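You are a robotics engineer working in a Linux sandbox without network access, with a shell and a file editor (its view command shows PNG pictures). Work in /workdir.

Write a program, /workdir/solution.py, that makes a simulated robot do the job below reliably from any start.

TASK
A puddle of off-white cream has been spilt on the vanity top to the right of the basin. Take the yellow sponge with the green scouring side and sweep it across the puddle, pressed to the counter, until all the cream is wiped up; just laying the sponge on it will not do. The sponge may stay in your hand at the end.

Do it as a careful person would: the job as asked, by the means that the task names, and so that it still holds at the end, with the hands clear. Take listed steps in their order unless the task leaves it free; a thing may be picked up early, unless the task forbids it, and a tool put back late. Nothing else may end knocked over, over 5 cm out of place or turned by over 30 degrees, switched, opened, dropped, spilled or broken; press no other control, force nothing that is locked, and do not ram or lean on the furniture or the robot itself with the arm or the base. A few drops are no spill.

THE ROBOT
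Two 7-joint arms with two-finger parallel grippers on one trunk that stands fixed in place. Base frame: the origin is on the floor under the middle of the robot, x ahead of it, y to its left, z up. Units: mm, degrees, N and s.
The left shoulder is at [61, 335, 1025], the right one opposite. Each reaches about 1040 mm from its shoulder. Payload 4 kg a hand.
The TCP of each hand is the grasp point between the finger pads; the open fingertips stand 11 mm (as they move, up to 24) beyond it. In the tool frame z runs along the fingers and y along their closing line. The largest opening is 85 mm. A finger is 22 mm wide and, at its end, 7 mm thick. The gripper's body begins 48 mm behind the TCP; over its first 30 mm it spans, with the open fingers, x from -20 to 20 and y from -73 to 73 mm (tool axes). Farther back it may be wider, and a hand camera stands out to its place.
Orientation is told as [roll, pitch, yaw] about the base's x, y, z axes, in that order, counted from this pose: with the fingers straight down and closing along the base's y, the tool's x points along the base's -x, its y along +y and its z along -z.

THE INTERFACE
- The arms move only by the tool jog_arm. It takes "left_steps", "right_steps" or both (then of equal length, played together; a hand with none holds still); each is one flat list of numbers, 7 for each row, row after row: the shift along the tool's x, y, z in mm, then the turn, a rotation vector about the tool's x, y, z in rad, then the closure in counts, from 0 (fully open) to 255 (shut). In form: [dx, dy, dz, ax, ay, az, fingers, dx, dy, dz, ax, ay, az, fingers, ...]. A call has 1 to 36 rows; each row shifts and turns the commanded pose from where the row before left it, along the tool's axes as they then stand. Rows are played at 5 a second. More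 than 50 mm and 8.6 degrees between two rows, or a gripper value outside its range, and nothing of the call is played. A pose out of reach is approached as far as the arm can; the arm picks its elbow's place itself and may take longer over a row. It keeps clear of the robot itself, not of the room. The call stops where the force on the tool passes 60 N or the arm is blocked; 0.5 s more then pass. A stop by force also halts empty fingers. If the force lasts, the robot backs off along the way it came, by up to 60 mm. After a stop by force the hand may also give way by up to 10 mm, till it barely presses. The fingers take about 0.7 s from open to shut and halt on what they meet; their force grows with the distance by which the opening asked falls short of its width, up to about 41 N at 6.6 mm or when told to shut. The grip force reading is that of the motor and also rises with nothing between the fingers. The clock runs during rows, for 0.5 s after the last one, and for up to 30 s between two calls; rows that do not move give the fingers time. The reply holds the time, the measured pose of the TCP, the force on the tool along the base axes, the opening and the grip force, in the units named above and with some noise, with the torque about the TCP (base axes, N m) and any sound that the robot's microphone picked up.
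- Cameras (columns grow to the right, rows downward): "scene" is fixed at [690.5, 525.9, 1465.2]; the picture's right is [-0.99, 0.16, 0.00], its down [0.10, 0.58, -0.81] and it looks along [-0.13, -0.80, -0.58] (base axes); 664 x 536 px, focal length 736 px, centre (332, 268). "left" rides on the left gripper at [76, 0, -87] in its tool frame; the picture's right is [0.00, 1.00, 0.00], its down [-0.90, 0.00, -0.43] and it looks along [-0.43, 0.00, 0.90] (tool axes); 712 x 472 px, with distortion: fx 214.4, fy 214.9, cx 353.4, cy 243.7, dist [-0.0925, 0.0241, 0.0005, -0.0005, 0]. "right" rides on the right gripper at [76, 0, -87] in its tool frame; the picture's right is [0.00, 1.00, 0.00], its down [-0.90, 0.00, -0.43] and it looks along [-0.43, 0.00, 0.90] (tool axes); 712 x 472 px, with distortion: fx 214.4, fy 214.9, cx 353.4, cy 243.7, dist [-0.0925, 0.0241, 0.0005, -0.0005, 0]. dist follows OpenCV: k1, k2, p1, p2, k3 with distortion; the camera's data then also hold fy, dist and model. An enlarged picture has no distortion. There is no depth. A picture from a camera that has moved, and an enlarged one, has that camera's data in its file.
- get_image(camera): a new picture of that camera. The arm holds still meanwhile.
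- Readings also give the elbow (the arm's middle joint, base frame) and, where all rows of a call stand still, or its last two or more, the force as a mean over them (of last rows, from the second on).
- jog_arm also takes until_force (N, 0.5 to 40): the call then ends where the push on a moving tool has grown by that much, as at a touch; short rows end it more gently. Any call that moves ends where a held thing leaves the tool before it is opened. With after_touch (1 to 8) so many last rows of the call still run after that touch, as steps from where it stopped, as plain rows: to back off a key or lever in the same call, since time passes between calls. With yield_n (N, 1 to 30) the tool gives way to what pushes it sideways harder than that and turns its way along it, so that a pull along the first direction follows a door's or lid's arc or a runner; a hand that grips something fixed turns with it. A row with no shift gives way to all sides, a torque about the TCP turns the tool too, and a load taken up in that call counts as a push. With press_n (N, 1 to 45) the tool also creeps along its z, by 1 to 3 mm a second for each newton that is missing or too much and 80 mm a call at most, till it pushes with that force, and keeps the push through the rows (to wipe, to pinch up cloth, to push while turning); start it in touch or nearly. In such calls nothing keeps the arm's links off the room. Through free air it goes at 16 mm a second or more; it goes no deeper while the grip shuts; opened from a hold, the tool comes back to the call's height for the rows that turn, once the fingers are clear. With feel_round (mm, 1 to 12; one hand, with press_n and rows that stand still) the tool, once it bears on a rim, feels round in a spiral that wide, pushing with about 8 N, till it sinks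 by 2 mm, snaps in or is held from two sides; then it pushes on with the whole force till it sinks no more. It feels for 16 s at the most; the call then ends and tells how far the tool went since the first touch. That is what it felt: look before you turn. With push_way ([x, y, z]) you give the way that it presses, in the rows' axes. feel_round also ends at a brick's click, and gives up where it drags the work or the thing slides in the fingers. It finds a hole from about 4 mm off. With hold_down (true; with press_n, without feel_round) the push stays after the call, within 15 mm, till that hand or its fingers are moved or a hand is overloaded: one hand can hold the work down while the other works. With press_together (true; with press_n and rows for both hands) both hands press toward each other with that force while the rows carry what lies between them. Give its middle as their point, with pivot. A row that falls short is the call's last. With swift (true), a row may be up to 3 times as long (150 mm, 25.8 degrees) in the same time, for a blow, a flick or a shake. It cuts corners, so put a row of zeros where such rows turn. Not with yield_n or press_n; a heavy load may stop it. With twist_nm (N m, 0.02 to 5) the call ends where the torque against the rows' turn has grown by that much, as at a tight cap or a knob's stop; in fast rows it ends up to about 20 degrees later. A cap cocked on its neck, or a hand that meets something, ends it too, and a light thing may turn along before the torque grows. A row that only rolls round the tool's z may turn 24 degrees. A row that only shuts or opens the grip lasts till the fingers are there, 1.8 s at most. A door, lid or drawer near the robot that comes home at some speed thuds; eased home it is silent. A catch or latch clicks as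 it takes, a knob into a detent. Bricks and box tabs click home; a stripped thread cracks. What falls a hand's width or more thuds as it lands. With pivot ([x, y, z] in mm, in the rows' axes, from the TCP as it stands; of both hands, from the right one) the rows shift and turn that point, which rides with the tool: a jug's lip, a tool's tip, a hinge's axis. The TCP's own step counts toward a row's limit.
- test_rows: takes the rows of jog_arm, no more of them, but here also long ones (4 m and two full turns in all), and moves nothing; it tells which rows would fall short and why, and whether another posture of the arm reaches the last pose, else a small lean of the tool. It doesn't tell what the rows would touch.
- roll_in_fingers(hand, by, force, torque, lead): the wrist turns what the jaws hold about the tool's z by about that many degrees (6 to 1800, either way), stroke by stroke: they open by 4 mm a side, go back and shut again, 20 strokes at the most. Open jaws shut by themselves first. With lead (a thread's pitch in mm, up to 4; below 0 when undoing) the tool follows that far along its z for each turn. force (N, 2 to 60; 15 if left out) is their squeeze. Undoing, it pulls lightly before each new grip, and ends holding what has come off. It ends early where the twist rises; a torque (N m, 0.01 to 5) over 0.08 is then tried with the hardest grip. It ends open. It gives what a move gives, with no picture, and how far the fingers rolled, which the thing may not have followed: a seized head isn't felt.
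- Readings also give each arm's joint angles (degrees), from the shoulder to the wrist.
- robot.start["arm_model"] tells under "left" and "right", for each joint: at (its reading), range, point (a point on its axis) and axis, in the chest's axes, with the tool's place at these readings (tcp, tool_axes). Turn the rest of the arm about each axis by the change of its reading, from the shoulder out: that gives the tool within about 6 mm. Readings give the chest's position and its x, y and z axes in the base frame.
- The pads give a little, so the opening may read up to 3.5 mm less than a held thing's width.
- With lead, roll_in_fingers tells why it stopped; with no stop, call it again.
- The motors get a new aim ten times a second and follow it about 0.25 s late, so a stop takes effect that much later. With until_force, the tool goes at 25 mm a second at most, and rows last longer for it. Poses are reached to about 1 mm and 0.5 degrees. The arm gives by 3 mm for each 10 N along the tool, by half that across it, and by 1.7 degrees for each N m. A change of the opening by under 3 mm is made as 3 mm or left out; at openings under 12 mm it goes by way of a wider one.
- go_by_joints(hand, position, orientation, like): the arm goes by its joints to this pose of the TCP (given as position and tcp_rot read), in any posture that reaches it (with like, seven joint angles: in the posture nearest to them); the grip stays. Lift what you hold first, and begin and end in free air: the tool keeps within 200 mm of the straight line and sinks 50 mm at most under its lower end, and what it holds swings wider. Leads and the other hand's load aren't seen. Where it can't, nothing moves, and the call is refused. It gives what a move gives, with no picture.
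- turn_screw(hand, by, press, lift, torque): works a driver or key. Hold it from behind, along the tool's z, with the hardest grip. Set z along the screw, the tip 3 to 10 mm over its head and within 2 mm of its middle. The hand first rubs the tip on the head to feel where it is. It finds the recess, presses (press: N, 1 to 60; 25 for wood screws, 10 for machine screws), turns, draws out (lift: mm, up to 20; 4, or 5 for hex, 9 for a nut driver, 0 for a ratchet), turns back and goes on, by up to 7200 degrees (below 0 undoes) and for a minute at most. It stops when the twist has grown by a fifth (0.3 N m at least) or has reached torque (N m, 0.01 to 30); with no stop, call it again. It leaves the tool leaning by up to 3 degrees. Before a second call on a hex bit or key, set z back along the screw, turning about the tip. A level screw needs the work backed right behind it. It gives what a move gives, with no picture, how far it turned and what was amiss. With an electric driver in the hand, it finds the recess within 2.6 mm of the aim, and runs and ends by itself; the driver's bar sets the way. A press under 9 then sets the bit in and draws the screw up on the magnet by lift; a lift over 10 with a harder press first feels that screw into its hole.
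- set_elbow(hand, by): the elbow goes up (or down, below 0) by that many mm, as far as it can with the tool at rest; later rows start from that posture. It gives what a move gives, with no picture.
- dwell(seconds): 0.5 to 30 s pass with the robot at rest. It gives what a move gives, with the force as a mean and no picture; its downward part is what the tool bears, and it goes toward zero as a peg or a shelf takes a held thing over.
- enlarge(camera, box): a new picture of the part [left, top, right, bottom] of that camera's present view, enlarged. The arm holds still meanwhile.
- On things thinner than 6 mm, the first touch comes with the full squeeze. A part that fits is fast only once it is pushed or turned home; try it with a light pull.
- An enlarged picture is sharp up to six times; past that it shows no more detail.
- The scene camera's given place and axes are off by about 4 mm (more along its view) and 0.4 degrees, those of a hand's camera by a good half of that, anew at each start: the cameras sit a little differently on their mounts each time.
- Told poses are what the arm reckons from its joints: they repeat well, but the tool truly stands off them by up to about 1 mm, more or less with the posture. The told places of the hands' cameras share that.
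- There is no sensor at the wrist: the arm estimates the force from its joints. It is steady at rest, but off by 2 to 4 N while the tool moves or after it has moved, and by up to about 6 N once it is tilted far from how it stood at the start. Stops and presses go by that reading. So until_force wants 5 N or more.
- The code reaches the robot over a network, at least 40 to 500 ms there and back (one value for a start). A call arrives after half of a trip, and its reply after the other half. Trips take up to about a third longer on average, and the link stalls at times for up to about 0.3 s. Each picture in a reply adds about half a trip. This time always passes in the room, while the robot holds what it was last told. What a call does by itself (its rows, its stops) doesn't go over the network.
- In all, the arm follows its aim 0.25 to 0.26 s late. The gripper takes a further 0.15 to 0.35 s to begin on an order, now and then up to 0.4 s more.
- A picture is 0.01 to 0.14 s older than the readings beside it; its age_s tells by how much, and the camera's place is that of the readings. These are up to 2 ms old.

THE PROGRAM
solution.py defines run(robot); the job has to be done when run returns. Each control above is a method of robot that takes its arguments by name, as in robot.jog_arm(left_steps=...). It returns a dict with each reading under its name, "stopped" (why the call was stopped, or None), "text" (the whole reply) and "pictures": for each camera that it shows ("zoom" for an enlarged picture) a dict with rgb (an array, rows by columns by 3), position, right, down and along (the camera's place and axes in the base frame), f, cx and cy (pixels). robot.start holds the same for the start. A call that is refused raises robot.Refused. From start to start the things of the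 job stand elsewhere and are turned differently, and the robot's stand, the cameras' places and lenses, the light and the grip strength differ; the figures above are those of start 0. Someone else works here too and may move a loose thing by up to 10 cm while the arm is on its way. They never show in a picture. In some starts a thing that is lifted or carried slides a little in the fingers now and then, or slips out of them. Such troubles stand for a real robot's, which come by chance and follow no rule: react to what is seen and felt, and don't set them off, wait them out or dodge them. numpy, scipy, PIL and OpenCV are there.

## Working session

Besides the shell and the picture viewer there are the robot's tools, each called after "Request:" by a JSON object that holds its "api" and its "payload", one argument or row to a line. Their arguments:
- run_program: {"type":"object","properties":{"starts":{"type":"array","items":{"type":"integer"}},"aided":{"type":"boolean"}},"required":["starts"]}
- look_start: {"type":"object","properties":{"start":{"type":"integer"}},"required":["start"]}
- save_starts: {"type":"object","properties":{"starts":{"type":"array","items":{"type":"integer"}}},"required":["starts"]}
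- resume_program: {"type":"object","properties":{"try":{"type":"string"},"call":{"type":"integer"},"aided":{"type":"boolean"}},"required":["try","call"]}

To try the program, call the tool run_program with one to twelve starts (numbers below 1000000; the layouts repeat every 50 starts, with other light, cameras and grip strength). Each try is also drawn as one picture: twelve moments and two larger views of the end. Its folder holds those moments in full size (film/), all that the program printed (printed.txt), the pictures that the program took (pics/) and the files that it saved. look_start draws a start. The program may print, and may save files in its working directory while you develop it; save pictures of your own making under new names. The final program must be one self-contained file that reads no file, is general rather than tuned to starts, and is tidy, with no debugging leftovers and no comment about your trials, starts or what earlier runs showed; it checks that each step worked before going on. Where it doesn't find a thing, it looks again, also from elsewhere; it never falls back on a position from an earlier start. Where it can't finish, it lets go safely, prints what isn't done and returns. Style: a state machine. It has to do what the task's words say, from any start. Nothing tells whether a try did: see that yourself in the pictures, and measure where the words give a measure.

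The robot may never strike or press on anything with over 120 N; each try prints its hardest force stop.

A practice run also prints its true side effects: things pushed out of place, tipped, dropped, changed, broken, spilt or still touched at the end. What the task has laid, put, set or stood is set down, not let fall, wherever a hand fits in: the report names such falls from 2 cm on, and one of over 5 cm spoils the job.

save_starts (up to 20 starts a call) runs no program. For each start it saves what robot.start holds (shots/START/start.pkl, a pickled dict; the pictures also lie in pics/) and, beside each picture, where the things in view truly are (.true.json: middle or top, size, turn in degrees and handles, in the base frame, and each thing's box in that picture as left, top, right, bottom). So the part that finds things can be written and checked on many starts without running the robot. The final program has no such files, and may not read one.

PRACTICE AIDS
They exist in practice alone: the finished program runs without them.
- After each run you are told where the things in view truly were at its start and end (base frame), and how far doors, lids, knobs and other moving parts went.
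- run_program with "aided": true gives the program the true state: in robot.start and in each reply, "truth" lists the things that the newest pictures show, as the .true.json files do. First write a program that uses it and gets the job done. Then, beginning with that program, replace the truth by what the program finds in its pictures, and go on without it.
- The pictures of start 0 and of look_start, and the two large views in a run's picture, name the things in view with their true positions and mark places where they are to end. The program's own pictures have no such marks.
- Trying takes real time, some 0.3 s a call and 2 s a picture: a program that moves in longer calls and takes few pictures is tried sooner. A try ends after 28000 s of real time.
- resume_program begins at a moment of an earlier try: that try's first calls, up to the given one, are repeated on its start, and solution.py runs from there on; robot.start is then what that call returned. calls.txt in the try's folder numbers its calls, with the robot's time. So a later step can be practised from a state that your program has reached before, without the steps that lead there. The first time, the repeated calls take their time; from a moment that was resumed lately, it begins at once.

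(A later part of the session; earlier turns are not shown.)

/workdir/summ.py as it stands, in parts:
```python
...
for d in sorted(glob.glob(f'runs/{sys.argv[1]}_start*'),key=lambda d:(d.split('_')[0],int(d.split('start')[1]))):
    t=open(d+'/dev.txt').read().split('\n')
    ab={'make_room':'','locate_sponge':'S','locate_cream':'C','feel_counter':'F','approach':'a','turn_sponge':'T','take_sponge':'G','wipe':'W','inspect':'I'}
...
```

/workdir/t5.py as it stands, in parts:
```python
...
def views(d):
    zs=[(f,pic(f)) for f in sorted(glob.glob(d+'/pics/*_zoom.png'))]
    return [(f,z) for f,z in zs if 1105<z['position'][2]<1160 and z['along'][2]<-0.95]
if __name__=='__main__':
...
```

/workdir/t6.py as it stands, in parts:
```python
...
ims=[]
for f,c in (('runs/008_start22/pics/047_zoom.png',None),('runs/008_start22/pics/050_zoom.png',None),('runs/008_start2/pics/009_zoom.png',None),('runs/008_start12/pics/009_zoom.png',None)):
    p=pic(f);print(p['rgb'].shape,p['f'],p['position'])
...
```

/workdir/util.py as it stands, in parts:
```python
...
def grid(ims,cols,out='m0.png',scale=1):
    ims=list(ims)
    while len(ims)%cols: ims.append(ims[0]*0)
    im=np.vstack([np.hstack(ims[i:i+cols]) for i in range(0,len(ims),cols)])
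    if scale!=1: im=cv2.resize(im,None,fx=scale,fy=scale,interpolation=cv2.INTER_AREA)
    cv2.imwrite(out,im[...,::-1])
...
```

View /workdir/m0.png

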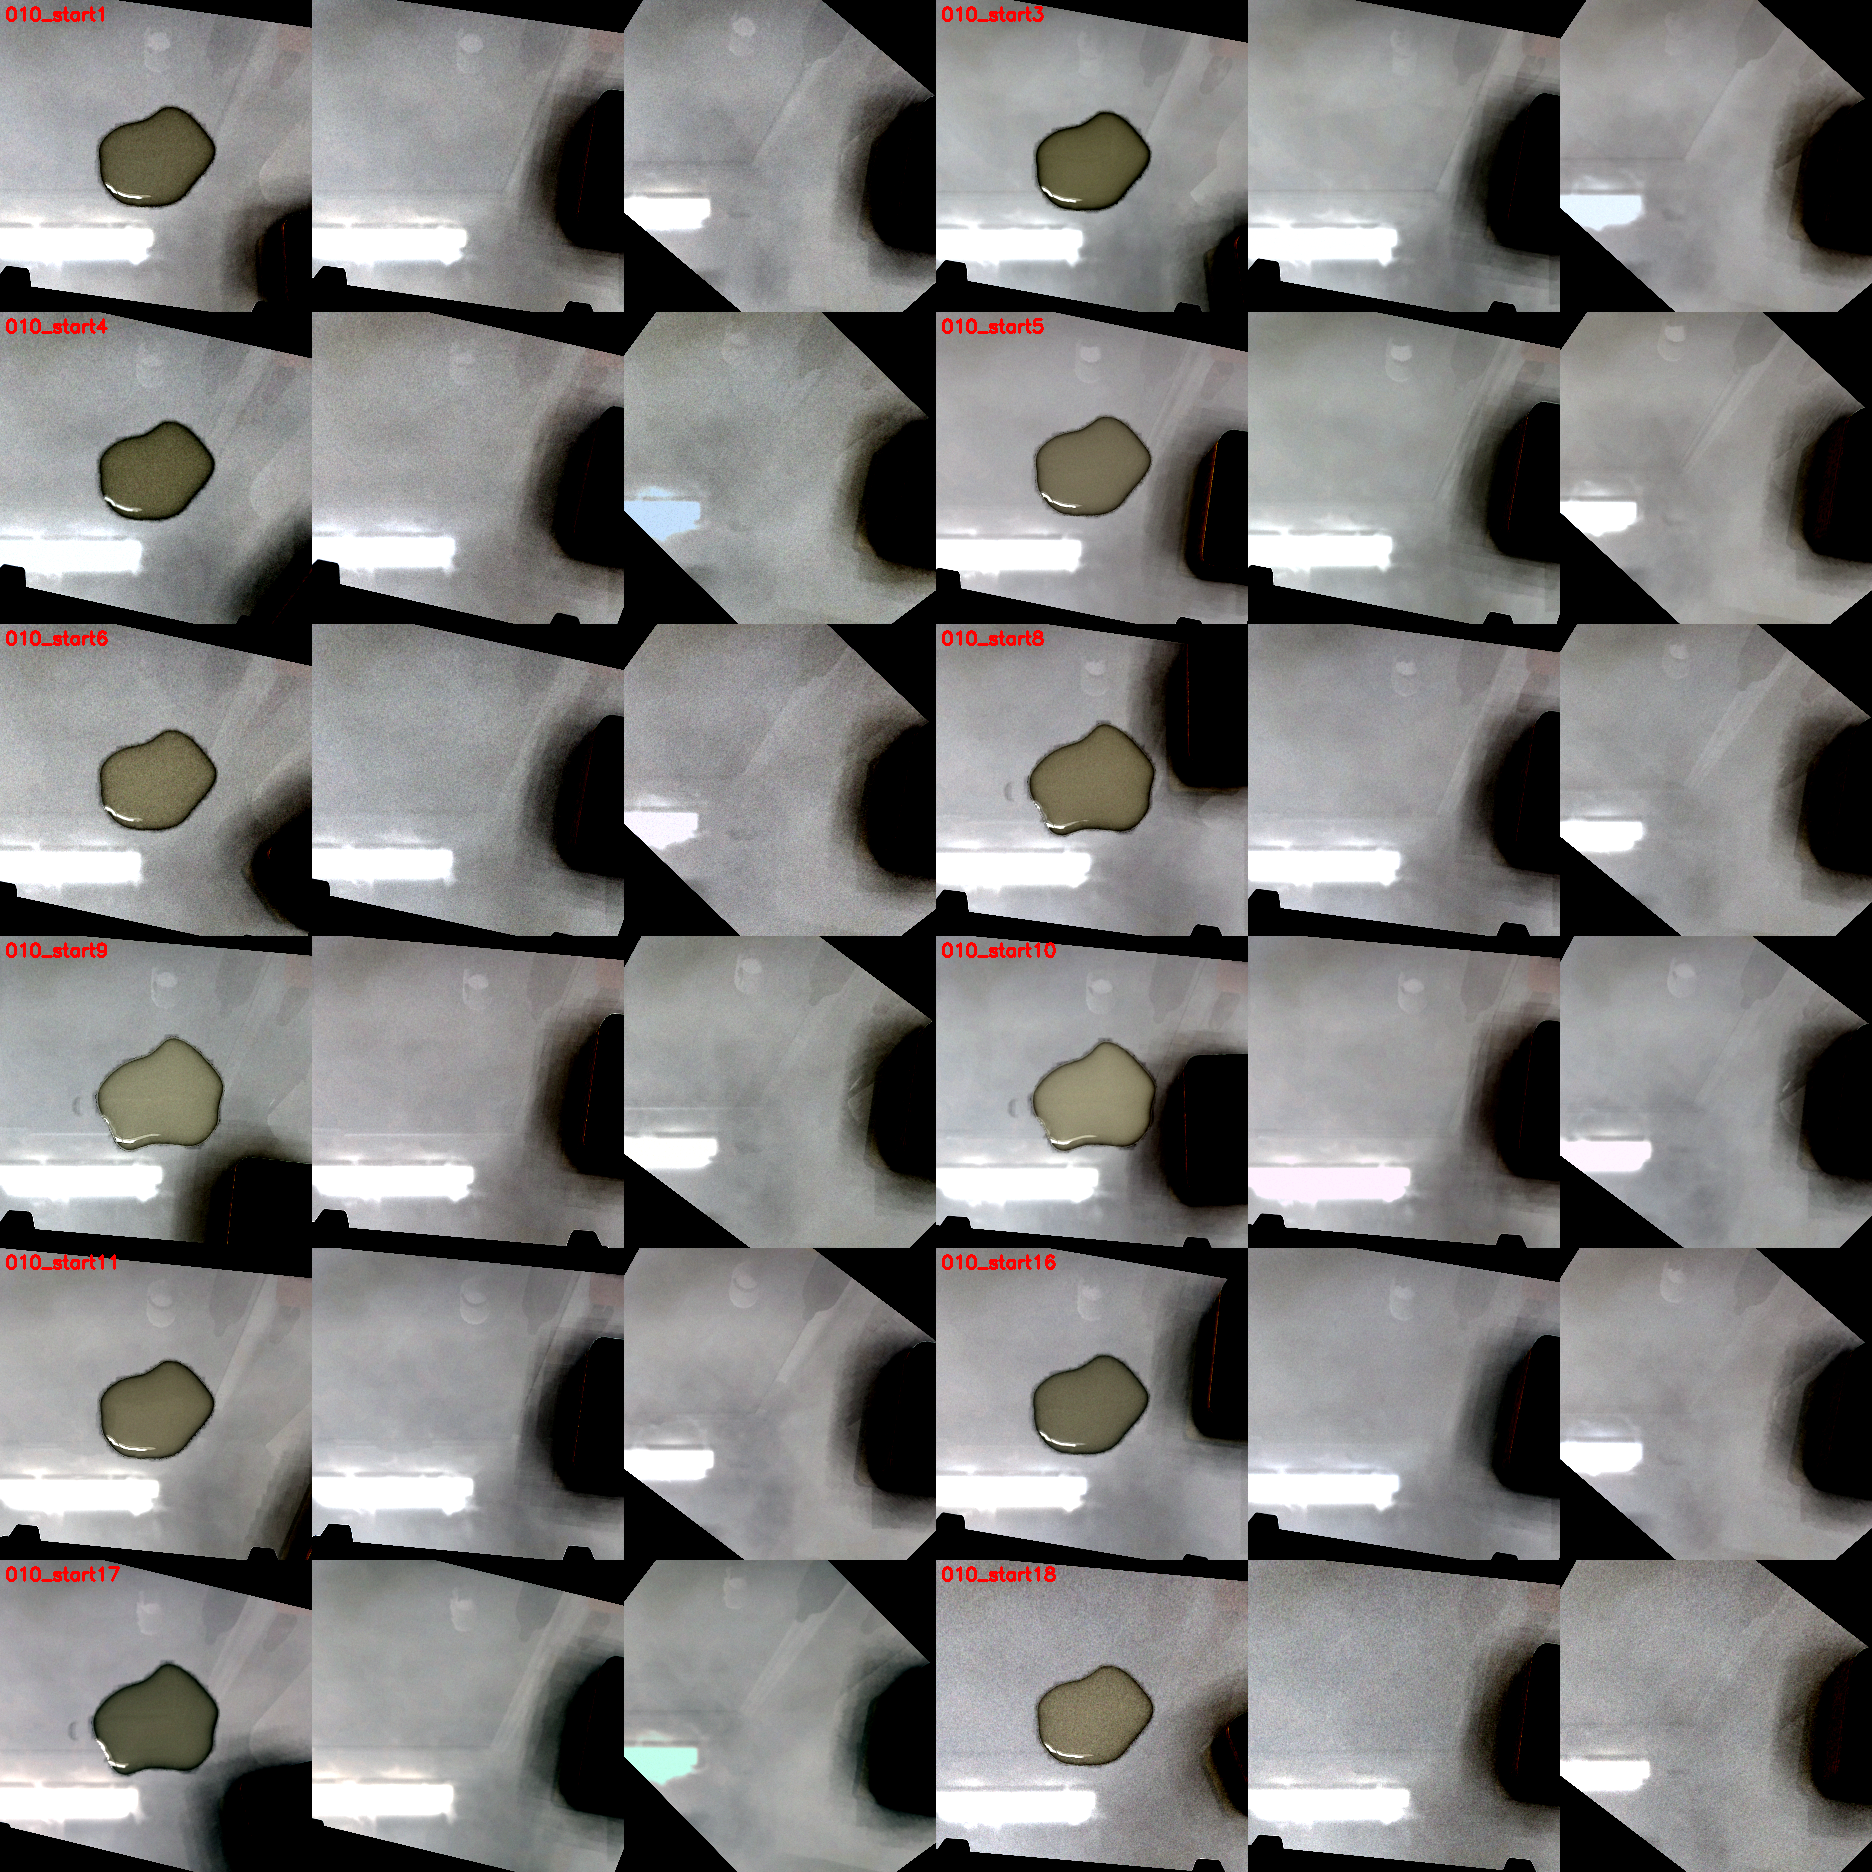

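Request:
{"api": "run_program", "payload": {
  "starts": [119,1021,523,7024,90025,376,127,4428,100079,283,55534,712]
}}

```text
start 119: the program ran to its end; ended at 135 s after 81 calls; force stops 0; side effects: none; picture: runs/011_start119/film.png
truly, at the start (base frame, mm): sponge middle [699.0, -67.0, 896.0]; makeup mirror head middle [788.0, -308.0, 1173.0], turned to 37.0 degrees (shut -20.0, open 200.0); mirror light knob middle [759.0, -265.0, 918.0], turned to 0.0 degrees (shut 0.0, open 90.0); mirror cord middle [691.0, -367.0, 887.0]; makeup mirror middle [788.0, -308.0, 1030.0], turned -146.0 degrees
truly, at the end (base frame, mm): sponge middle [783.0, -46.0, 896.0]; pink lotion spray button middle [938.0, -64.0, 1006.0], slid to -0.0 (shut 0.0, open 5.0); pink lotion cap middle [938.0, -64.0, 998.0], turned -96.0 degrees; pink lotion bottle middle [938.0, -64.0, 937.0], turned -96.0 degrees; black body mist bottle middle [993.0, -10.0, 968.0], turned -102.0 degrees; paper towel roll middle [885.0, -150.0, 1021.0], turned 110.0 degrees; mouthwash bottle middle [1078.0, 69.0, 1009.0], turned -104.0 degrees; makeup mirror head middle [788.0, -308.0, 1173.0], turned to 37.0 degrees (shut -20.0, open 200.0); mirror cord middle [691.0, -367.0, 887.0]; brow gel bottle middle [1022.0, -65.0, 927.0], turned -90.0 degrees; mouthwash cap middle [1078.0, 69.0, 1128.0], turned -104.0 degrees; tissue box middle [716.0, -480.0, 936.0], turned -90.0 degrees; roll-on perfume bottle middle [1005.0, -117.0, 929.0], turned -90.0 degrees; purple body mist bottle middle [1088.0, -13.0, 957.0], turned -60.0 degrees
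truly, parts that move: makeup mirror head turns from -20 (shut) to 200 (open) degrees: 37 at the start, 37 to 37 on the way, 37 at the end; mirror light knob turns from 0 (shut) to 90 (open) degrees: 0 at the start, 0 to 0 on the way, 0 at the end; pink lotion spray button slides from 0 (shut) to 5 (open) mm: -0 at the start, -0 to -0 on the way, -0 at the end; cold tap lever turns from 0 (shut) to 75 (open) degrees: 0 at the start, 0 to 0 on the way, 0 at the end; right vanity drawer slides from 0 (shut) to 360 (open) mm: 0 at the start, 0 to 0 on the way, 0 at the end; hot tap lever turns from 0 (shut) to 75 (open) degrees: 0 at the start, 0 to 0 on the way, 0 at the end; eye wash box flap turns from 0 (shut) to 160 (open) degrees: -0 at the start, -0 to -0 on the way, -0 at the end
Done: the cream is wiped up and the sponge lies on the counter.

start 1021: the program ran to its end; ended at 74 s after 45 calls; force stops 0; side effects: none; picture: runs/011_start1021/film.png
truly, at the start (base frame, mm): sponge middle [687.0, -63.0, 896.0]
truly, at the end (base frame, mm): sponge middle [763.0, -28.0, 896.0]; night light switch middle [634.0, -511.0, 1178.0], slid to 0.0 (shut 0.0, open 10.0); night light middle [629.0, -532.0, 1218.0], turned 180.0 degrees; pink lotion bottle middle [938.0, -64.0, 937.0], turned -96.0 degrees; black body mist bottle middle [993.0, -10.0, 968.0], turned -102.0 degrees; paper towel roll middle [885.0, -150.0, 1021.0], turned 110.0 degrees; mouthwash bottle middle [1078.0, 69.0, 1009.0], turned -104.0 degrees; makeup mirror head middle [788.0, -308.0, 1173.0], turned to 37.0 degrees (shut -20.0, open 200.0); mirror cord middle [691.0, -367.0, 887.0]; brow gel bottle middle [1022.0, -65.0, 927.0], turned -90.0 degrees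; tissue box middle [716.0, -480.0, 936.0], turned -90.0 degrees; roll-on perfume bottle middle [1005.0, -117.0, 929.0], turned -90.0 degrees; purple body mist bottle middle [1088.0, -13.0, 957.0], turned -60.0 degrees
truly, parts that move: night light switch slides from 0 (shut) to 10 (open) mm: 0 at the start, 0 to 0 on the way, 0 at the end; makeup mirror head turns from -20 (shut) to 200 (open) degrees: 37 at the start, 37 to 37 on the way, 37 at the end; pink lotion spray button slides from 0 (shut) to 5 (open) mm: -0 at the start, -0 to -0 on the way, -0 at the end; mirror light knob turns from 0 (shut) to 90 (open) degrees: 0 at the start, 0 to 0 on the way, 0 at the end; cold tap lever turns from 0 (shut) to 75 (open) degrees: 0 at the start, 0 to 0 on the way, 0 at the end; right vanity drawer slides from 0 (shut) to 360 (open) mm: 0 at the start, 0 to 0 on the way, 0 at the end
Done: the cream is wiped up and the sponge lies on the counter.

start 523: the program ran to its end; ended at 128 s after 79 calls; force stops 0; side effects: none; picture: runs/011_start523/film.png
truly, at the start (base frame, mm): sponge middle [628.0, -18.0, 896.0]; makeup mirror head middle [738.0, -258.0, 1173.0], turned to 37.0 degrees (shut -20.0, open 200.0); night light switch middle [584.0, -461.0, 1178.0], slid to 0.0 (shut 0.0, open 10.0); mirror light knob middle [709.0, -215.0, 918.0], turned to 0.0 degrees (shut 0.0, open 90.0); night light middle [579.0, -482.0, 1218.0], turned 180.0 degrees; mirror cord middle [641.0, -317.0, 887.0]
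truly, at the end (base frame, mm): sponge middle [734.0, 10.0, 896.0]; night light switch middle [584.0, -461.0, 1178.0], slid to 0.0 (shut 0.0, open 10.0); night light middle [579.0, -482.0, 1218.0], turned 180.0 degrees; pink lotion spray button middle [888.0, -14.0, 1006.0], slid to -0.0 (shut 0.0, open 5.0); pink lotion cap middle [888.0, -14.0, 998.0], turned -96.0 degrees; pink lotion bottle middle [888.0, -14.0, 937.0], turned -96.0 degrees; makeup mirror head middle [738.0, -258.0, 1173.0], turned to 37.0 degrees (shut -20.0, open 200.0); black body mist spray button middle [943.0, 40.0, 1068.0], slid to -0.0 (shut 0.0, open 5.0); black body mist cap middle [943.0, 40.0, 1062.0], turned -102.0 degrees; black body mist bottle middle [943.0, 40.0, 968.0], turned -102.0 degrees; tissue box middle [666.0, -430.0, 936.0], turned -90.0 degrees; mirror cord middle [641.0, -317.0, 887.0]; paper towel roll middle [835.0, -100.0, 1021.0], turned 110.0 degrees; mouthwash bottle middle [1028.0, 119.0, 1009.0], turned -104.0 degrees; mirror light knob middle [709.0, -215.0, 918.0], turned to 0.0 degrees (shut 0.0, open 90.0); brow gel bottle middle [972.0, -15.0, 927.0], turned -90.0 degrees
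truly, parts that move: makeup mirror head turns from -20 (shut) to 200 (open) degrees: 37 at the start, 37 to 37 on the way, 37 at the end; night light switch slides from 0 (shut) to 10 (open) mm: 0 at the start, 0 to 0 on the way, 0 at the end; mirror light knob turns from 0 (shut) to 90 (open) degrees: 0 at the start, 0 to 0 on the way, 0 at the end; pink lotion spray button slides from 0 (shut) to 5 (open) mm: -0 at the start, -0 to -0 on the way, -0 at the end; cold tap lever turns from 0 (shut) to 75 (open) degrees: 0 at the start, 0 to 0 on the way, 0 at the end; right vanity drawer slides from 0 (shut) to 360 (open) mm: 0 at the start, 0 to 0 on the way, 0 at the end; hot tap lever turns from 0 (shut) to 75 (open) degrees: 0 at the start, 0 to 0 on the way, 0 at the end; black body mist spray button slides from 0 (shut) to 5 (open) mm: -0 at the start, -0 to -0 on the way, -0 at the end
Done: the cream is wiped up and the sponge lies on the counter.

start 7024: the program ran to its end; ended at 87 s after 43 calls; force stops 0; side effects: none; picture: runs/011_start7024/film.png
truly, at the start (base frame, mm): sponge middle [696.0, -2.0, 896.0]
truly, at the end (base frame, mm): sponge middle [762.0, -32.0, 896.0]; pink lotion bottle middle [938.0, -64.0, 937.0], turned -96.0 degrees; black body mist bottle middle [993.0, -10.0, 968.0], turned -102.0 degrees; paper towel roll middle [885.0, -150.0, 1021.0], turned 110.0 degrees; makeup mirror head middle [788.0, -308.0, 1173.0], turned to 37.0 degrees (shut -20.0, open 200.0); mouthwash bottle middle [1078.0, 69.0, 1009.0], turned -104.0 degrees; mirror cord middle [691.0, -367.0, 887.0]; brow gel bottle middle [1022.0, -65.0, 927.0], turned -90.0 degrees; tissue box middle [716.0, -480.0, 936.0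], turned -90.0 degrees; roll-on perfume bottle middle [1005.0, -117.0, 929.0], turned -90.0 degrees; purple body mist bottle middle [1088.0, -13.0, 957.0], turned -60.0 degrees
truly, parts that move: night light switch slides from 0 (shut) to 10 (open) mm: 0 at the start, 0 to 0 on the way, 0 at the end; makeup mirror head turns from -20 (shut) to 200 (open) degrees: 37 at the start, 37 to 37 on the way, 37 at the end; pink lotion spray button slides from 0 (shut) to 5 (open) mm: -0 at the start, -0 to -0 on the way, -0 at the end; mirror light knob turns from 0 (shut) to 90 (open) degrees: 0 at the start, 0 to 0 on the way, 0 at the end; cold tap lever turns from 0 (shut) to 75 (open) degrees: 0 at the start, 0 to 0 on the way, 0 at the end; right vanity drawer slides from 0 (shut) to 360 (open) mm: 0 at the start, 0 to 0 on the way, 0 at the end
Done: the cream is wiped up and the sponge lies on the counter.

start 90025: the program ran to its end; ended at 78 s after 45 calls; force stops 0; side effects: none; picture: runs/011_start90025/film.png
truly, at the start (base frame, mm): sponge middle [652.0, -44.0, 896.0]; makeup mirror head middle [738.0, -308.0, 1173.0], turned to 37.0 degrees (shut -20.0, open 200.0); mirror light knob middle [709.0, -265.0, 918.0], turned to 0.0 degrees (shut 0.0, open 90.0); mirror cord middle [641.0, -367.0, 887.0]; makeup mirror middle [738.0, -308.0, 1030.0], turned -146.0 degrees; paper towel roll middle [835.0, -150.0, 1021.0], turned 110.0 degrees; tissue box middle [666.0, -480.0, 936.0], turned -90.0 degrees
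truly, at the end (base frame, mm): sponge middle [715.0, -25.0, 896.0]; pink lotion bottle middle [888.0, -64.0, 937.0], turned -96.0 degrees; makeup mirror head middle [738.0, -308.0, 1173.0], turned to 37.0 degrees (shut -20.0, open 200.0); black body mist spray button middle [943.0, -10.0, 1068.0], slid to -0.0 (shut 0.0, open 5.0); black body mist cap middle [943.0, -10.0, 1062.0], turned -102.0 degrees; black body mist bottle middle [943.0, -10.0, 968.0], turned -102.0 degrees; mirror cord middle [641.0, -367.0, 887.0]; paper towel roll middle [835.0, -150.0, 1021.0], turned 110.0 degrees; tissue box middle [666.0, -480.0, 936.0], turned -90.0 degrees; mouthwash bottle middle [1028.0, 69.0, 1009.0], turned -104.0 degrees; mirror light knob middle [709.0, -265.0, 918.0], turned to 0.0 degrees (shut 0.0, open 90.0); mouthwash cap middle [1028.0, 69.0, 1128.0], turned -104.0 degrees; brow gel bottle middle [972.0, -65.0, 927.0], turned -90.0 degrees; makeup mirror middle [738.0, -308.0, 1030.0], turned -146.0 degrees; roll-on perfume bottle middle [955.0, -117.0, 929.0], turned -90.0 degrees; purple body mist bottle middle [1038.0, -13.0, 957.0], turned -60.0 degrees
truly, parts that move: makeup mirror head turns from -20 (shut) to 200 (open) degrees: 37 at the start, 37 to 37 on the way, 37 at the end; mirror light knob turns from 0 (shut) to 90 (open) degrees: 0 at the start, 0 to 0 on the way, 0 at the end; black body mist spray button slides from 0 (shut) to 5 (open) mm: -0 at the start, -0 to -0 on the way, -0 at the end; pink lotion spray button slides from 0 (shut) to 5 (open) mm: -0 at the start, -0 to -0 on the way, -0 at the end; cold tap lever turns from 0 (shut) to 75 (open) degrees: 0 at the start, 0 to 0 on the way, 0 at the end; right vanity drawer slides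 from 0 (shut) to 360 (open) mm: 0 at the start, 0 to 0 on the way, 0 at the end
Done: the cream is wiped up and the sponge lies on the counter.

start 376: the program ran to its end; ended at 73 s after 42 calls; force stops 0; side effects: none; picture: runs/011_start376/film.png
truly, at the start (base frame, mm): sponge middle [662.0, 23.0, 896.0]; makeup mirror head middle [738.0, -258.0, 1173.0], turned to 37.0 degrees (shut -20.0, open 200.0); night light middle [579.0, -482.0, 1218.0], turned 180.0 degrees; mirror cord middle [641.0, -317.0, 887.0]; mirror light knob middle [709.0, -215.0, 918.0], turned to 0.0 degrees (shut 0.0, open 90.0)
truly, at the end (base frame, mm): sponge middle [719.0, 27.0, 896.0]; pink lotion spray button middle [888.0, -14.0, 1006.0], slid to -0.0 (shut 0.0, open 5.0); pink lotion cap middle [888.0, -14.0, 998.0], turned -96.0 degrees; pink lotion bottle middle [888.0, -14.0, 937.0], turned -96.0 degrees; makeup mirror head middle [738.0, -258.0, 1173.0], turned to 37.0 degrees (shut -20.0, open 200.0); black body mist spray button middle [943.0, 40.0, 1068.0], slid to -0.0 (shut 0.0, open 5.0); black body mist cap middle [943.0, 40.0, 1062.0], turned -102.0 degrees; black body mist bottle middle [943.0, 40.0, 968.0], turned -102.0 degrees; tissue box middle [666.0, -430.0, 936.0], turned -90.0 degrees; mirror cord middle [641.0, -317.0, 887.0]; paper towel roll middle [835.0, -100.0, 1021.0], turned 110.0 degrees; mouthwash bottle middle [1028.0, 119.0, 1009.0], turned -104.0 degrees; mirror light knob middle [709.0, -215.0, 918.0], turned to 0.0 degrees (shut 0.0, open 90.0); brow gel bottle middle [972.0, -15.0, 927.0], turned -90.0 degrees; mouthwash cap middle [1028.0, 119.0, 1128.0], turned -104.0 degrees; makeup mirror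 middle [738.0, -258.0, 1030.0], turned -146.0 degrees
truly, parts that move: makeup mirror head turns from -20 (shut) to 200 (open) degrees: 37 at the start, 37 to 37 on the way, 37 at the end; mirror light knob turns from 0 (shut) to 90 (open) degrees: 0 at the start, 0 to 0 on the way, 0 at the end; pink lotion spray button slides from 0 (shut) to 5 (open) mm: -0 at the start, -0 to -0 on the way, -0 at the end; cold tap lever turns from 0 (shut) to 75 (open) degrees: 0 at the start, 0 to 0 on the way, 0 at the end; right vanity drawer slides from 0 (shut) to 360 (open) mm: 0 at the start, 0 to 0 on the way, 0 at the end; black body mist spray button slides from 0 (shut) to 5 (open) mm: -0 at the start, -0 to -0 on the way, -0 at the end
Done: the cream is wiped up and the sponge lies on the counter.

start 127: the program ran to its end; ended at 77 s after 45 calls; force stops 0; side effects: none; picture: runs/011_start127/film.png
truly, at the start (base frame, mm): sponge middle [664.0, -27.0, 896.0]; mirror light knob middle [759.0, -315.0, 918.0], turned to 0.0 degrees (shut 0.0, open 90.0); makeup mirror head middle [788.0, -358.0, 1173.0], turned to 37.0 degrees (shut -20.0, open 200.0); mirror cord middle [691.0, -417.0, 887.0]
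truly, at the end (base frame, mm): sponge middle [761.0, -74.0, 896.0]; pink lotion spray button middle [938.0, -114.0, 1006.0], slid to -0.0 (shut 0.0, open 5.0); pink lotion cap middle [938.0, -114.0, 998.0], turned -96.0 degrees; night light middle [629.0, -582.0, 1218.0], turned 180.0 degrees; pink lotion bottle middle [938.0, -114.0, 937.0], turned -96.0 degrees; black body mist cap middle [993.0, -60.0, 1062.0], turned -102.0 degrees; black body mist bottle middle [993.0, -60.0, 968.0], turned -102.0 degrees; paper towel roll middle [885.0, -200.0, 1021.0], turned 110.0 degrees; mouthwash bottle middle [1078.0, 19.0, 1009.0], turned -104.0 degrees; makeup mirror head middle [788.0, -358.0, 1173.0], turned to 37.0 degrees (shut -20.0, open 200.0); brow gel bottle middle [1022.0, -115.0, 927.0], turned -90.0 degrees; mirror cord middle [691.0, -417.0, 887.0]; roll-on perfume bottle middle [1005.0, -167.0, 929.0], turned -90.0 degrees; purple body mist bottle middle [1088.0, -63.0, 957.0], turned -60.0 degrees; tissue box middle [716.0, -530.0, 936.0], turned -90.0 degrees; mirror light knob middle [759.0, -315.0, 918.0], turned to 0.0 degrees (shut 0.0, open 90.0)
truly, parts that move: mirror light knob turns from 0 (shut) to 90 (open) degrees: 0 at the start, 0 to 0 on the way, 0 at the end; makeup mirror head turns from -20 (shut) to 200 (open) degrees: 37 at the start, 37 to 37 on the way, 37 at the end; pink lotion spray button slides from 0 (shut) to 5 (open) mm: -0 at the start, -0 to -0 on the way, -0 at the end; cold tap lever turns from 0 (shut) to 75 (open) degrees: 0 at the start, 0 to 0 on the way, 0 at the end; right vanity drawer slides from 0 (shut) to 360 (open) mm: 0 at the start, 0 to 0 on the way, 0 at the end; eye wash box flap turns from 0 (shut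) to 160 (open) degrees: -0 at the start, -0 to -0 on the way, -0 at the end
Done: the cream is wiped up and the sponge lies on the counter.

start 4428: the program ran to its end; ended at 76 s after 44 calls; force stops 0; side effects: none; picture: runs/011_start4428/film.png
truly, at the start (base frame, mm): sponge middle [633.0, -2.0, 896.0]; makeup mirror head middle [738.0, -308.0, 1173.0], turned to 37.0 degrees (shut -20.0, open 200.0); night light switch middle [584.0, -511.0, 1178.0], slid to 0.0 (shut 0.0, open 10.0)
truly, at the end (base frame, mm): sponge middle [714.0, -22.0, 896.0]; night light switch middle [584.0, -511.0, 1178.0], slid to 0.0 (shut 0.0, open 10.0); night light middle [579.0, -532.0, 1218.0], turned 180.0 degrees; makeup mirror head middle [738.0, -308.0, 1173.0], turned to 37.0 degrees (shut -20.0, open 200.0); pink lotion bottle middle [888.0, -64.0, 937.0], turned -96.0 degrees; black body mist bottle middle [943.0, -10.0, 968.0], turned -102.0 degrees; mirror cord middle [641.0, -367.0, 887.0]; paper towel roll middle [835.0, -150.0, 1021.0], turned 110.0 degrees; tissue box middle [666.0, -480.0, 936.0], turned -90.0 degrees; mirror light knob middle [709.0, -265.0, 918.0], turned to 0.0 degrees (shut 0.0, open 90.0); mouthwash bottle middle [1028.0, 69.0, 1009.0], turned -104.0 degrees; mouthwash cap middle [1028.0, 69.0, 1128.0], turned -104.0 degrees; makeup mirror middle [738.0, -308.0, 1030.0], turned -146.0 degrees; brow gel bottle middle [972.0, -65.0, 927.0], turned -90.0 degrees; roll-on perfume bottle middle [955.0, -117.0, 929.0], turned -90.0 degrees
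truly, parts that move: makeup mirror head turns from -20 (shut) to 200 (open) degrees: 37 at the start, 37 to 37 on the way, 37 at the end; night light switch slides from 0 (shut) to 10 (open) mm: 0 at the start, 0 to 0 on the way, 0 at the end; mirror light knob turns from 0 (shut) to 90 (open) degrees: 0 at the start, 0 to 0 on the way, 0 at the end; pink lotion spray button slides from 0 (shut) to 5 (open) mm: -0 at the start, -0 to -0 on the way, -0 at the end; cold tap lever turns from 0 (shut) to 75 (open) degrees: 0 at the start, 0 to 0 on the way, 0 at the end; right vanity drawer slides from 0 (shut) to 360 (open) mm: 0 at the start, 0 to 0 on the way, 0 at the end; right basin door turns from 0 (shut) to 100 (open) degrees: 0 at the start, 0 to 0 on the way, 0 at the end
Done: the cream is wiped up and the sponge lies on the counter.

start 100079: the program ran to its end; ended at 76 s after 44 calls; force stops 0; side effects: none; picture: runs/011_start100079/film.png
truly, at the start (base frame, mm): sponge middle [686.0, -117.0, 896.0]; mirror light knob middle [709.0, -315.0, 918.0], turned to 0.0 degrees (shut 0.0, open 90.0); makeup mirror head middle [738.0, -358.0, 1173.0], turned to 37.0 degrees (shut -20.0, open 200.0); mirror cord middle [641.0, -417.0, 887.0]; makeup mirror middle [738.0, -358.0, 1030.0], turned -146.0 degrees; paper towel roll middle [835.0, -200.0, 1021.0], turned 110.0 degrees
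truly, at the end (base frame, mm): sponge middle [712.0, -77.0, 896.0]; pink lotion bottle middle [888.0, -114.0, 937.0], turned -96.0 degrees; black body mist bottle middle [943.0, -60.0, 968.0], turned -102.0 degrees; makeup mirror head middle [738.0, -358.0, 1173.0], turned to 37.0 degrees (shut -20.0, open 200.0); paper towel roll middle [835.0, -200.0, 1021.0], turned 110.0 degrees; mirror cord middle [641.0, -417.0, 887.0]; mouthwash bottle middle [1028.0, 19.0, 1009.0], turned -104.0 degrees; mirror light knob middle [709.0, -315.0, 918.0], turned to 0.0 degrees (shut 0.0, open 90.0); tissue box middle [666.0, -530.0, 936.0], turned -90.0 degrees; brow gel bottle middle [972.0, -115.0, 927.0], turned -90.0 degrees; makeup mirror middle [738.0, -358.0, 1030.0], turned -146.0 degrees; roll-on perfume bottle middle [955.0, -167.0, 929.0], turned -90.0 degrees; purple body mist bottle middle [1038.0, -63.0, 957.0], turned -60.0 degrees
truly, parts that move: mirror light knob turns from 0 (shut) to 90 (open) degrees: 0 at the start, 0 to 0 on the way, 0 at the end; makeup mirror head turns from -20 (shut) to 200 (open) degrees: 37 at the start, 37 to 37 on the way, 37 at the end; pink lotion spray button slides from 0 (shut) to 5 (open) mm: -0 at the start, -0 to -0 on the way, -0 at the end; cold tap lever turns from 0 (shut) to 75 (open) degrees: 0 at the start, 0 to 0 on the way, 0 at the end; right vanity drawer slides from 0 (shut) to 360 (open) mm: 0 at the start, 0 to 0 on the way, 0 at the end; eye wash box flap turns from 0 (shut) to 160 (open) degrees: -0 at the start, -0 to -0 on the way, -0 at the end
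Done: the cream is wiped up and the sponge lies on the counter.

start 283: the program ran to its end; ended at 85 s after 44 calls; force stops 0; side effects: none; picture: runs/011_start283/film.png
truly, at the start (base frame, mm): sponge middle [740.0, -58.0, 896.0]
truly, at the end (base frame, mm): sponge middle [817.0, -26.0, 896.0]; pink lotion bottle middle [988.0, -64.0, 937.0], turned -96.0 degrees; black body mist bottle middle [1043.0, -10.0, 968.0], turned -102.0 degrees; paper towel roll middle [935.0, -150.0, 1021.0], turned 110.0 degrees; mouthwash bottle middle [1128.0, 69.0, 1009.0], turned -104.0 degrees; brow gel bottle middle [1072.0, -65.0, 927.0], turned -90.0 degrees; roll-on perfume bottle middle [1055.0, -117.0, 929.0], turned -90.0 degrees
truly, parts that move: pink lotion spray button slides from 0 (shut) to 5 (open) mm: -0 at the start, -0 to -0 on the way, -0 at the end; mirror light knob turns from 0 (shut) to 90 (open) degrees: 0 at the start, 0 to 0 on the way, 0 at the end; cold tap lever turns from 0 (shut) to 75 (open) degrees: 0 at the start, 0 to 0 on the way, 0 at the end; makeup mirror head turns from -20 (shut) to 200 (open) degrees: 37 at the start, 37 to 37 on the way, 37 at the end; right vanity drawer slides from 0 (shut) to 360 (open) mm: 0 at the start, 0 to 0 on the way, 0 at the end
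Done: the cream is wiped up and the sponge lies on the counter.

start 55534: the program ran to its end; ended at 69 s after 42 calls; force stops 0; side effects: none; picture: runs/011_start55534/film.png
truly, at the start (base frame, mm): sponge middle [641.0, -64.0, 896.0]; mirror light knob middle [709.0, -315.0, 918.0], turned to 0.0 degrees (shut 0.0, open 90.0); makeup mirror head middle [738.0, -358.0, 1173.0], turned to 37.0 degrees (shut -20.0, open 200.0); mirror cord middle [641.0, -417.0, 887.0]; makeup mirror middle [738.0, -358.0, 1030.0], turned -146.0 degrees; paper towel roll middle [835.0, -200.0, 1021.0], turned 110.0 degrees; tissue box middle [666.0, -530.0, 936.0], turned -90.0 degrees
truly, at the end (base frame, mm): sponge middle [709.0, -77.0, 896.0]; pink lotion bottle middle [888.0, -114.0, 937.0], turned -96.0 degrees; black body mist bottle middle [943.0, -60.0, 968.0], turned -102.0 degrees; makeup mirror head middle [738.0, -358.0, 1173.0], turned to 37.0 degrees (shut -20.0, open 200.0); paper towel roll middle [835.0, -200.0, 1021.0], turned 110.0 degrees; mirror cord middle [641.0, -417.0, 887.0]; mouthwash bottle middle [1028.0, 19.0, 1009.0], turned -104.0 degrees; mirror light knob middle [709.0, -315.0, 918.0], turned to 0.0 degrees (shut 0.0, open 90.0); tissue box middle [666.0, -530.0, 936.0], turned -90.0 degrees; brow gel bottle middle [972.0, -115.0, 927.0], turned -90.0 degrees; makeup mirror middle [738.0, -358.0, 1030.0], turned -146.0 degrees; roll-on perfume bottle middle [955.0, -167.0, 929.0], turned -90.0 degrees; purple body mist bottle middle [1038.0, -63.0, 957.0], turned -60.0 degrees
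truly, parts that move: mirror light knob turns from 0 (shut) to 90 (open) degrees: 0 at the start, 0 to 0 on the way, 0 at the end; makeup mirror head turns from -20 (shut) to 200 (open) degrees: 37 at the start, 37 to 37 on the way, 37 at the end; pink lotion spray button slides from 0 (shut) to 5 (open) mm: -0 at the start, -0 to -0 on the way, -0 at the end; cold tap lever turns from 0 (shut) to 75 (open) degrees: 0 at the start, 0 to 0 on the way, 0 at the end; right vanity drawer slides from 0 (shut) to 360 (open) mm: 0 at the start, 0 to 0 on the way, 0 at the end; eye wash box flap turns from 0 (shut) to 160 (open) degrees: -0 at the start, -0 to -0 on the way, -0 at the end; hot tap lever turns from 0 (shut) to 75 (open) degrees: 0 at the start, 0 to 0 on the way, 0 at the end
Done: the cream is wiped up and the sponge lies on the counter.

start 712: the program ran to its end; ended at 86 s after 45 calls; force stops 0; side effects: none; picture: runs/011_start712/film.png
truly, at the start (base frame, mm): sponge middle [624.0, 238.0, 896.0]; makeup mirror head middle [738.0, -258.0, 1173.0], turned to 37.0 degrees (shut -20.0, open 200.0); mirror light knob middle [709.0, -215.0, 918.0], turned to 0.0 degrees (shut 0.0, open 90.0); mirror cord middle [641.0, -317.0, 887.0]
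truly, at the end (base frame, mm): sponge middle [718.0, 27.0, 896.0]; pink lotion cap middle [888.0, -14.0, 998.0], turned -96.0 degrees; pink lotion bottle middle [888.0, -14.0, 937.0], turned -96.0 degrees; makeup mirror head middle [738.0, -258.0, 1173.0], turned to 37.0 degrees (shut -20.0, open 200.0); black body mist spray button middle [943.0, 40.0, 1068.0], slid to -0.0 (shut 0.0, open 5.0); black body mist cap middle [943.0, 40.0, 1062.0], turned -102.0 degrees; black body mist bottle middle [943.0, 40.0, 968.0], turned -102.0 degrees; tissue box middle [666.0, -430.0, 936.0], turned -90.0 degrees; mirror cord middle [641.0, -317.0, 887.0]; paper towel roll middle [835.0, -100.0, 1021.0], turned 110.0 degrees; mouthwash bottle middle [1028.0, 119.0, 1009.0], turned -104.0 degrees; mirror light knob middle [709.0, -215.0, 918.0], turned to 0.0 degrees (shut 0.0, open 90.0); brow gel bottle middle [972.0, -15.0, 927.0], turned -90.0 degrees; mouthwash cap middle [1028.0, 119.0, 1128.0], turned -104.0 degrees; makeup mirror middle [738.0, -258.0, 1030.0], turned -146.0 degrees; roll-on perfume bottle middle [955.0, -67.0, 929.0], turned -90.0 degrees
truly, parts that move: makeup mirror head turns from -20 (shut) to 200 (open) degrees: 37 at the start, 37 to 37 on the way, 37 at the end; mirror light knob turns from 0 (shut) to 90 (open) degrees: 0 at the start, 0 to 0 on the way, 0 at the end; pink lotion spray button slides from 0 (shut) to 5 (open) mm: -0 at the start, -0 to -0 on the way, -0 at the end; right vanity drawer slides from 0 (shut) to 360 (open) mm: 0 at the start, 0 to 0 on the way, 0 at the end; right basin door turns from 0 (shut) to 100 (open) degrees: 0 at the start, 0 to 0 on the way, 0 at the end; black body mist spray button slides from 0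 (shut) to 5 (open) mm: -0 at the start, -0 to -0 on the way, -0 at the end
Done: the cream is wiped up and the sponge lies on the counter.
```

```bash
cd /workdir; python3 summ.py 011; python3 - <<'EOF'
import sys; sys.argv=['x']
from t5 import *
ims=[]
for s in (119,523):
    d=f'runs/011_start{s}'; zs=views(d)
    z=zs[0][1];c=np.array(z['position'][:2])+130*np.array(z['along'][:2])/np.hypot(*z['along'][:2])
    print([l for l in open(d+'/dev.txt') if '->' in l][7])
    for f,p in zs[:5]:
        a=enh(top(p,880,c[0]-130,c[0]+130,c[1]-130,c[1]+130,.7)[:370,:370],4).copy();cv2.putText(a,f[5:],(5,20),0,.5,(255,0,0),1);ims.append(a)
grid(ims,5)
EOF
```

```text
011_start119 SCFaGWISaGWI minz 909.4 ff 5.1 elbow 1168.0 j3 -79.0 17.0 ['[697.9 -67.3] 913.7 -81.2 counter 880.6 grasp (-81, 45) ', '[763.5 -27.2] 913.2 -9.5 counter 880.6 grasp (-9, 45) '] 
011_start127 SCFaGWI minz 910.2 ff 4.3 elbow 1259.0 j3 -51.0 37.0 ['[664.6 -27. ] 911.7 -73.0 counter 880.2 grasp (-73, 45) '] 
011_start283 SCFaGWI minz 911.7 ff 5.2 elbow 1151.0 j3 -66.0 10.0 ['[739.7 -55.7] 915.3 -81.2 counter 880.4 grasp (-81, 45) '] 
011_start376 SCFaGWI minz 913.3 ff 5.6 elbow 1321.0 j3 -41.0 30.0 ['[663.7  22.7] 917.1 -38.9 counter 880.6 grasp (-39, 45) '] 
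011_start523 SCFaGWISaGWI minz 909.7 ff 5.1 elbow 1155.0 j3 -84.0 66.0 ['[629.8 -16.2] 912.6 -89.4 counter 880.4 grasp (-89, 45) ', '[717.2  24.6] 912.6 -7.7 counter 880.4 grasp (-8, 45) '] 
011_start712 SCFaGWI minz 913.2 ff 3.9 elbow 1286.0 j3 -11.0 79.0 ['[624.2 239. ] 914.5 34.4 counter 881.6 grasp (34, 45) '] 
011_start1021 SCFaGWI minz 909.4 ff 4.5 elbow 1285.0 j3 -47.0 23.0 ['[687.8 -64.7] 911.7 -19.5 counter 879.5 grasp (-20, 45) '] 
011_start4428 SCFaGWI minz 910.0 ff 5.8 elbow 1154.0 j3 -76.0 29.0 ['[635.9   0.3] 911.9 80.1 counter 880.7 grasp (-100, 45) '] 
011_start7024 SCFaGWI minz 913.8 ff 5.4 elbow 1183.0 j3 -60.0 26.0 ['[693.2  -3. ] 912.4 88.7 counter 881.4 grasp (-91, 45) '] 
011_start55534 SCFaGWI minz 913.0 ff 5.3 elbow 1303.0 j3 -64.0 22.0 ['[641.2 -64.1] 911.2 3.2 counter 880.1 grasp (3, 45) '] 
011_start90025 SCFaGWI minz 909.5 ff 5.2 elbow 1299.0 j3 -41.0 50.0 ['[651.4 -43.6] 913.8 -0.6 counter 880.8 grasp (-1, 45) '] 
011_start100079 SCFaGWI minz 911.3 ff 5.5 elbow 1276.0 j3 -40.0 41.0 ['[ 684.  -119.5] 913.4 -7.7 counter 880.3 grasp (-8, 45) '] 
  -> [697.9 -67.3] 913.7 -81.2 counter 880.6 grasp (-81, 45) cream [748.5  16.5] [842.3  43.1]

  -> [629.8 -16.2] 912.6 -89.4 counter 880.4 grasp (-89, 45) cream [690.2  74.1] [791.7  98.6]
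```

View /workdir/m0.png

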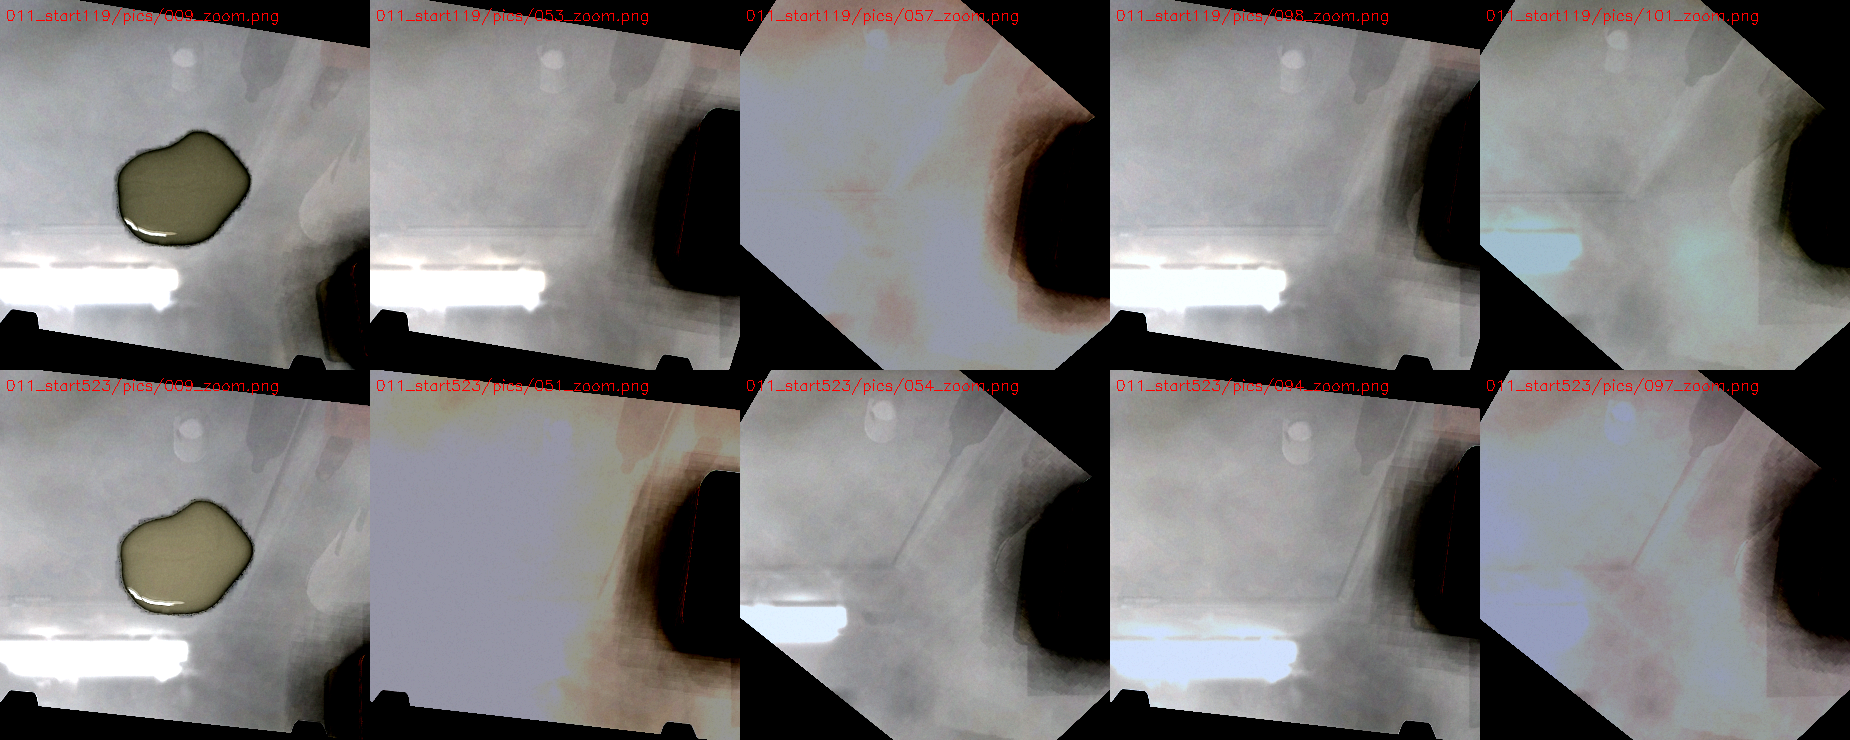

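```bash
cd /workdir; python3 - <<'EOF'
import sys; sys.argv=['x']
from t5 import *
for d in sorted(glob.glob('runs/011_start*'))+['runs/008_start12','runs/008_start2']:
    out=[]
    for f,p in views(d):
        n=int(f.split('/')[-1][:3]); w=pic(f.replace(f'{n:03d}_zoom',f'{n-1:03d}_left'))
        c=np.array(p['position'][:2])+130*np.array(p['along'][:2])/np.hypot(*p['along'][:2])
        a=top(p,880,c[0]-50,c[0]+70,c[1]-50,c[1]+70,2).max(2);b=top(w,880,c[0]-50,c[0]+70,c[1]-50,c[1]+70,2).max(2)
        out.append(f"{np.percentile(b,70):.0f}/{np.percentile(a,70):.0f}(m{p['rgb'].mean():.0f})")
    print(d[5:],' '.join(out))
EOF
cat runs/011_start523/pics/051_zoom.json
```

```text
011_start100079 218/200(m185) 214/226(m196) 207/229(m200)
011_start1021 236/246(m230) 251/223(m198) 243/249(m222)
011_start119 255/223(m209) 255/216(m192) 255/255(m231) 255/234(m211) 255/254(m231)
011_start127 221/197(m175) 231/214(m186) 219/205(m178)
{"position": [603.3, 153.6, 1130.2], "right": [-0.1125, -0.9937, 0.0021], "down": [-0.9621, 0.1083, -0.2505], "along": [0.2487, -0.0302, -0.9681], "f": 610.6, "cx": 362.9, "cy": 352.1, "age_s": 0.126}Traceback (most recent call last):
  File "<stdin>", line 6, in <module>
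  File "/workdir/util.py", line 38, in pic
    p=json.load(open(path[:-4]+'.json'));p['rgb']=np.array(Image.open(path).convert('RGB'));return p
                ~~~~^^^^^^^^^^^^^^^^^^^
FileNotFoundError: [Errno 2] No such file or directory: 'runs/011_start283/pics/009_left.json'
```

```bash
cd /workdir; python3 - <<'EOF'
import sys; sys.argv=['x']
from t5 import *
for d in sorted(glob.glob('runs/011_start*'))+['runs/008_start12','runs/008_start2']:
    out=[]
    for f,p in views(d):
        w=pic(max(g for g in glob.glob(d+'/pics/*_left.png') if g<f))
        c=np.array(p['position'][:2])+130*np.array(p['along'][:2])/np.hypot(*p['along'][:2])
        a=top(p,880,c[0]-50,c[0]+70,c[1]-50,c[1]+70,2).max(2);b=top(w,880,c[0]-50,c[0]+70,c[1]-50,c[1]+70,2).max(2)
        out.append(f"{np.percentile(b,70):.0f}/{np.percentile(a,70):.0f}")
    print(d[5:],' '.join(out))
EOF
```

```text
011_start100079 218/200 214/226 207/229
011_start1021 236/246 251/223 243/249
011_start119 255/223 255/216 255/255 255/234 255/254
011_start127 221/197 231/214 219/205
011_start283 245/187 222/229 215/230
011_start376 199/184 192/200 199/206
011_start4428 249/216 245/212 231/226
011_start523 247/224 255/255 240/239 226/245 241/255
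011_start55534 253/232 243/224 247/237
011_start7024 206/177 233/199 209/213
011_start712 213/186 215/205 211/193
011_start90025 232/193 229/225 232/213
008_start12 234/217 238/230 224/229 222/229 230/237 232/236 230/238 243/228 235/242 233/254 241/246 219/223 222/240 252/239 251/242
008_start2 223/193 203/230 194/226 242/219 216/205 210/220 199/235 227/207 194/223 212/210 202/220 221/223 201/213 209/200 211/201
```

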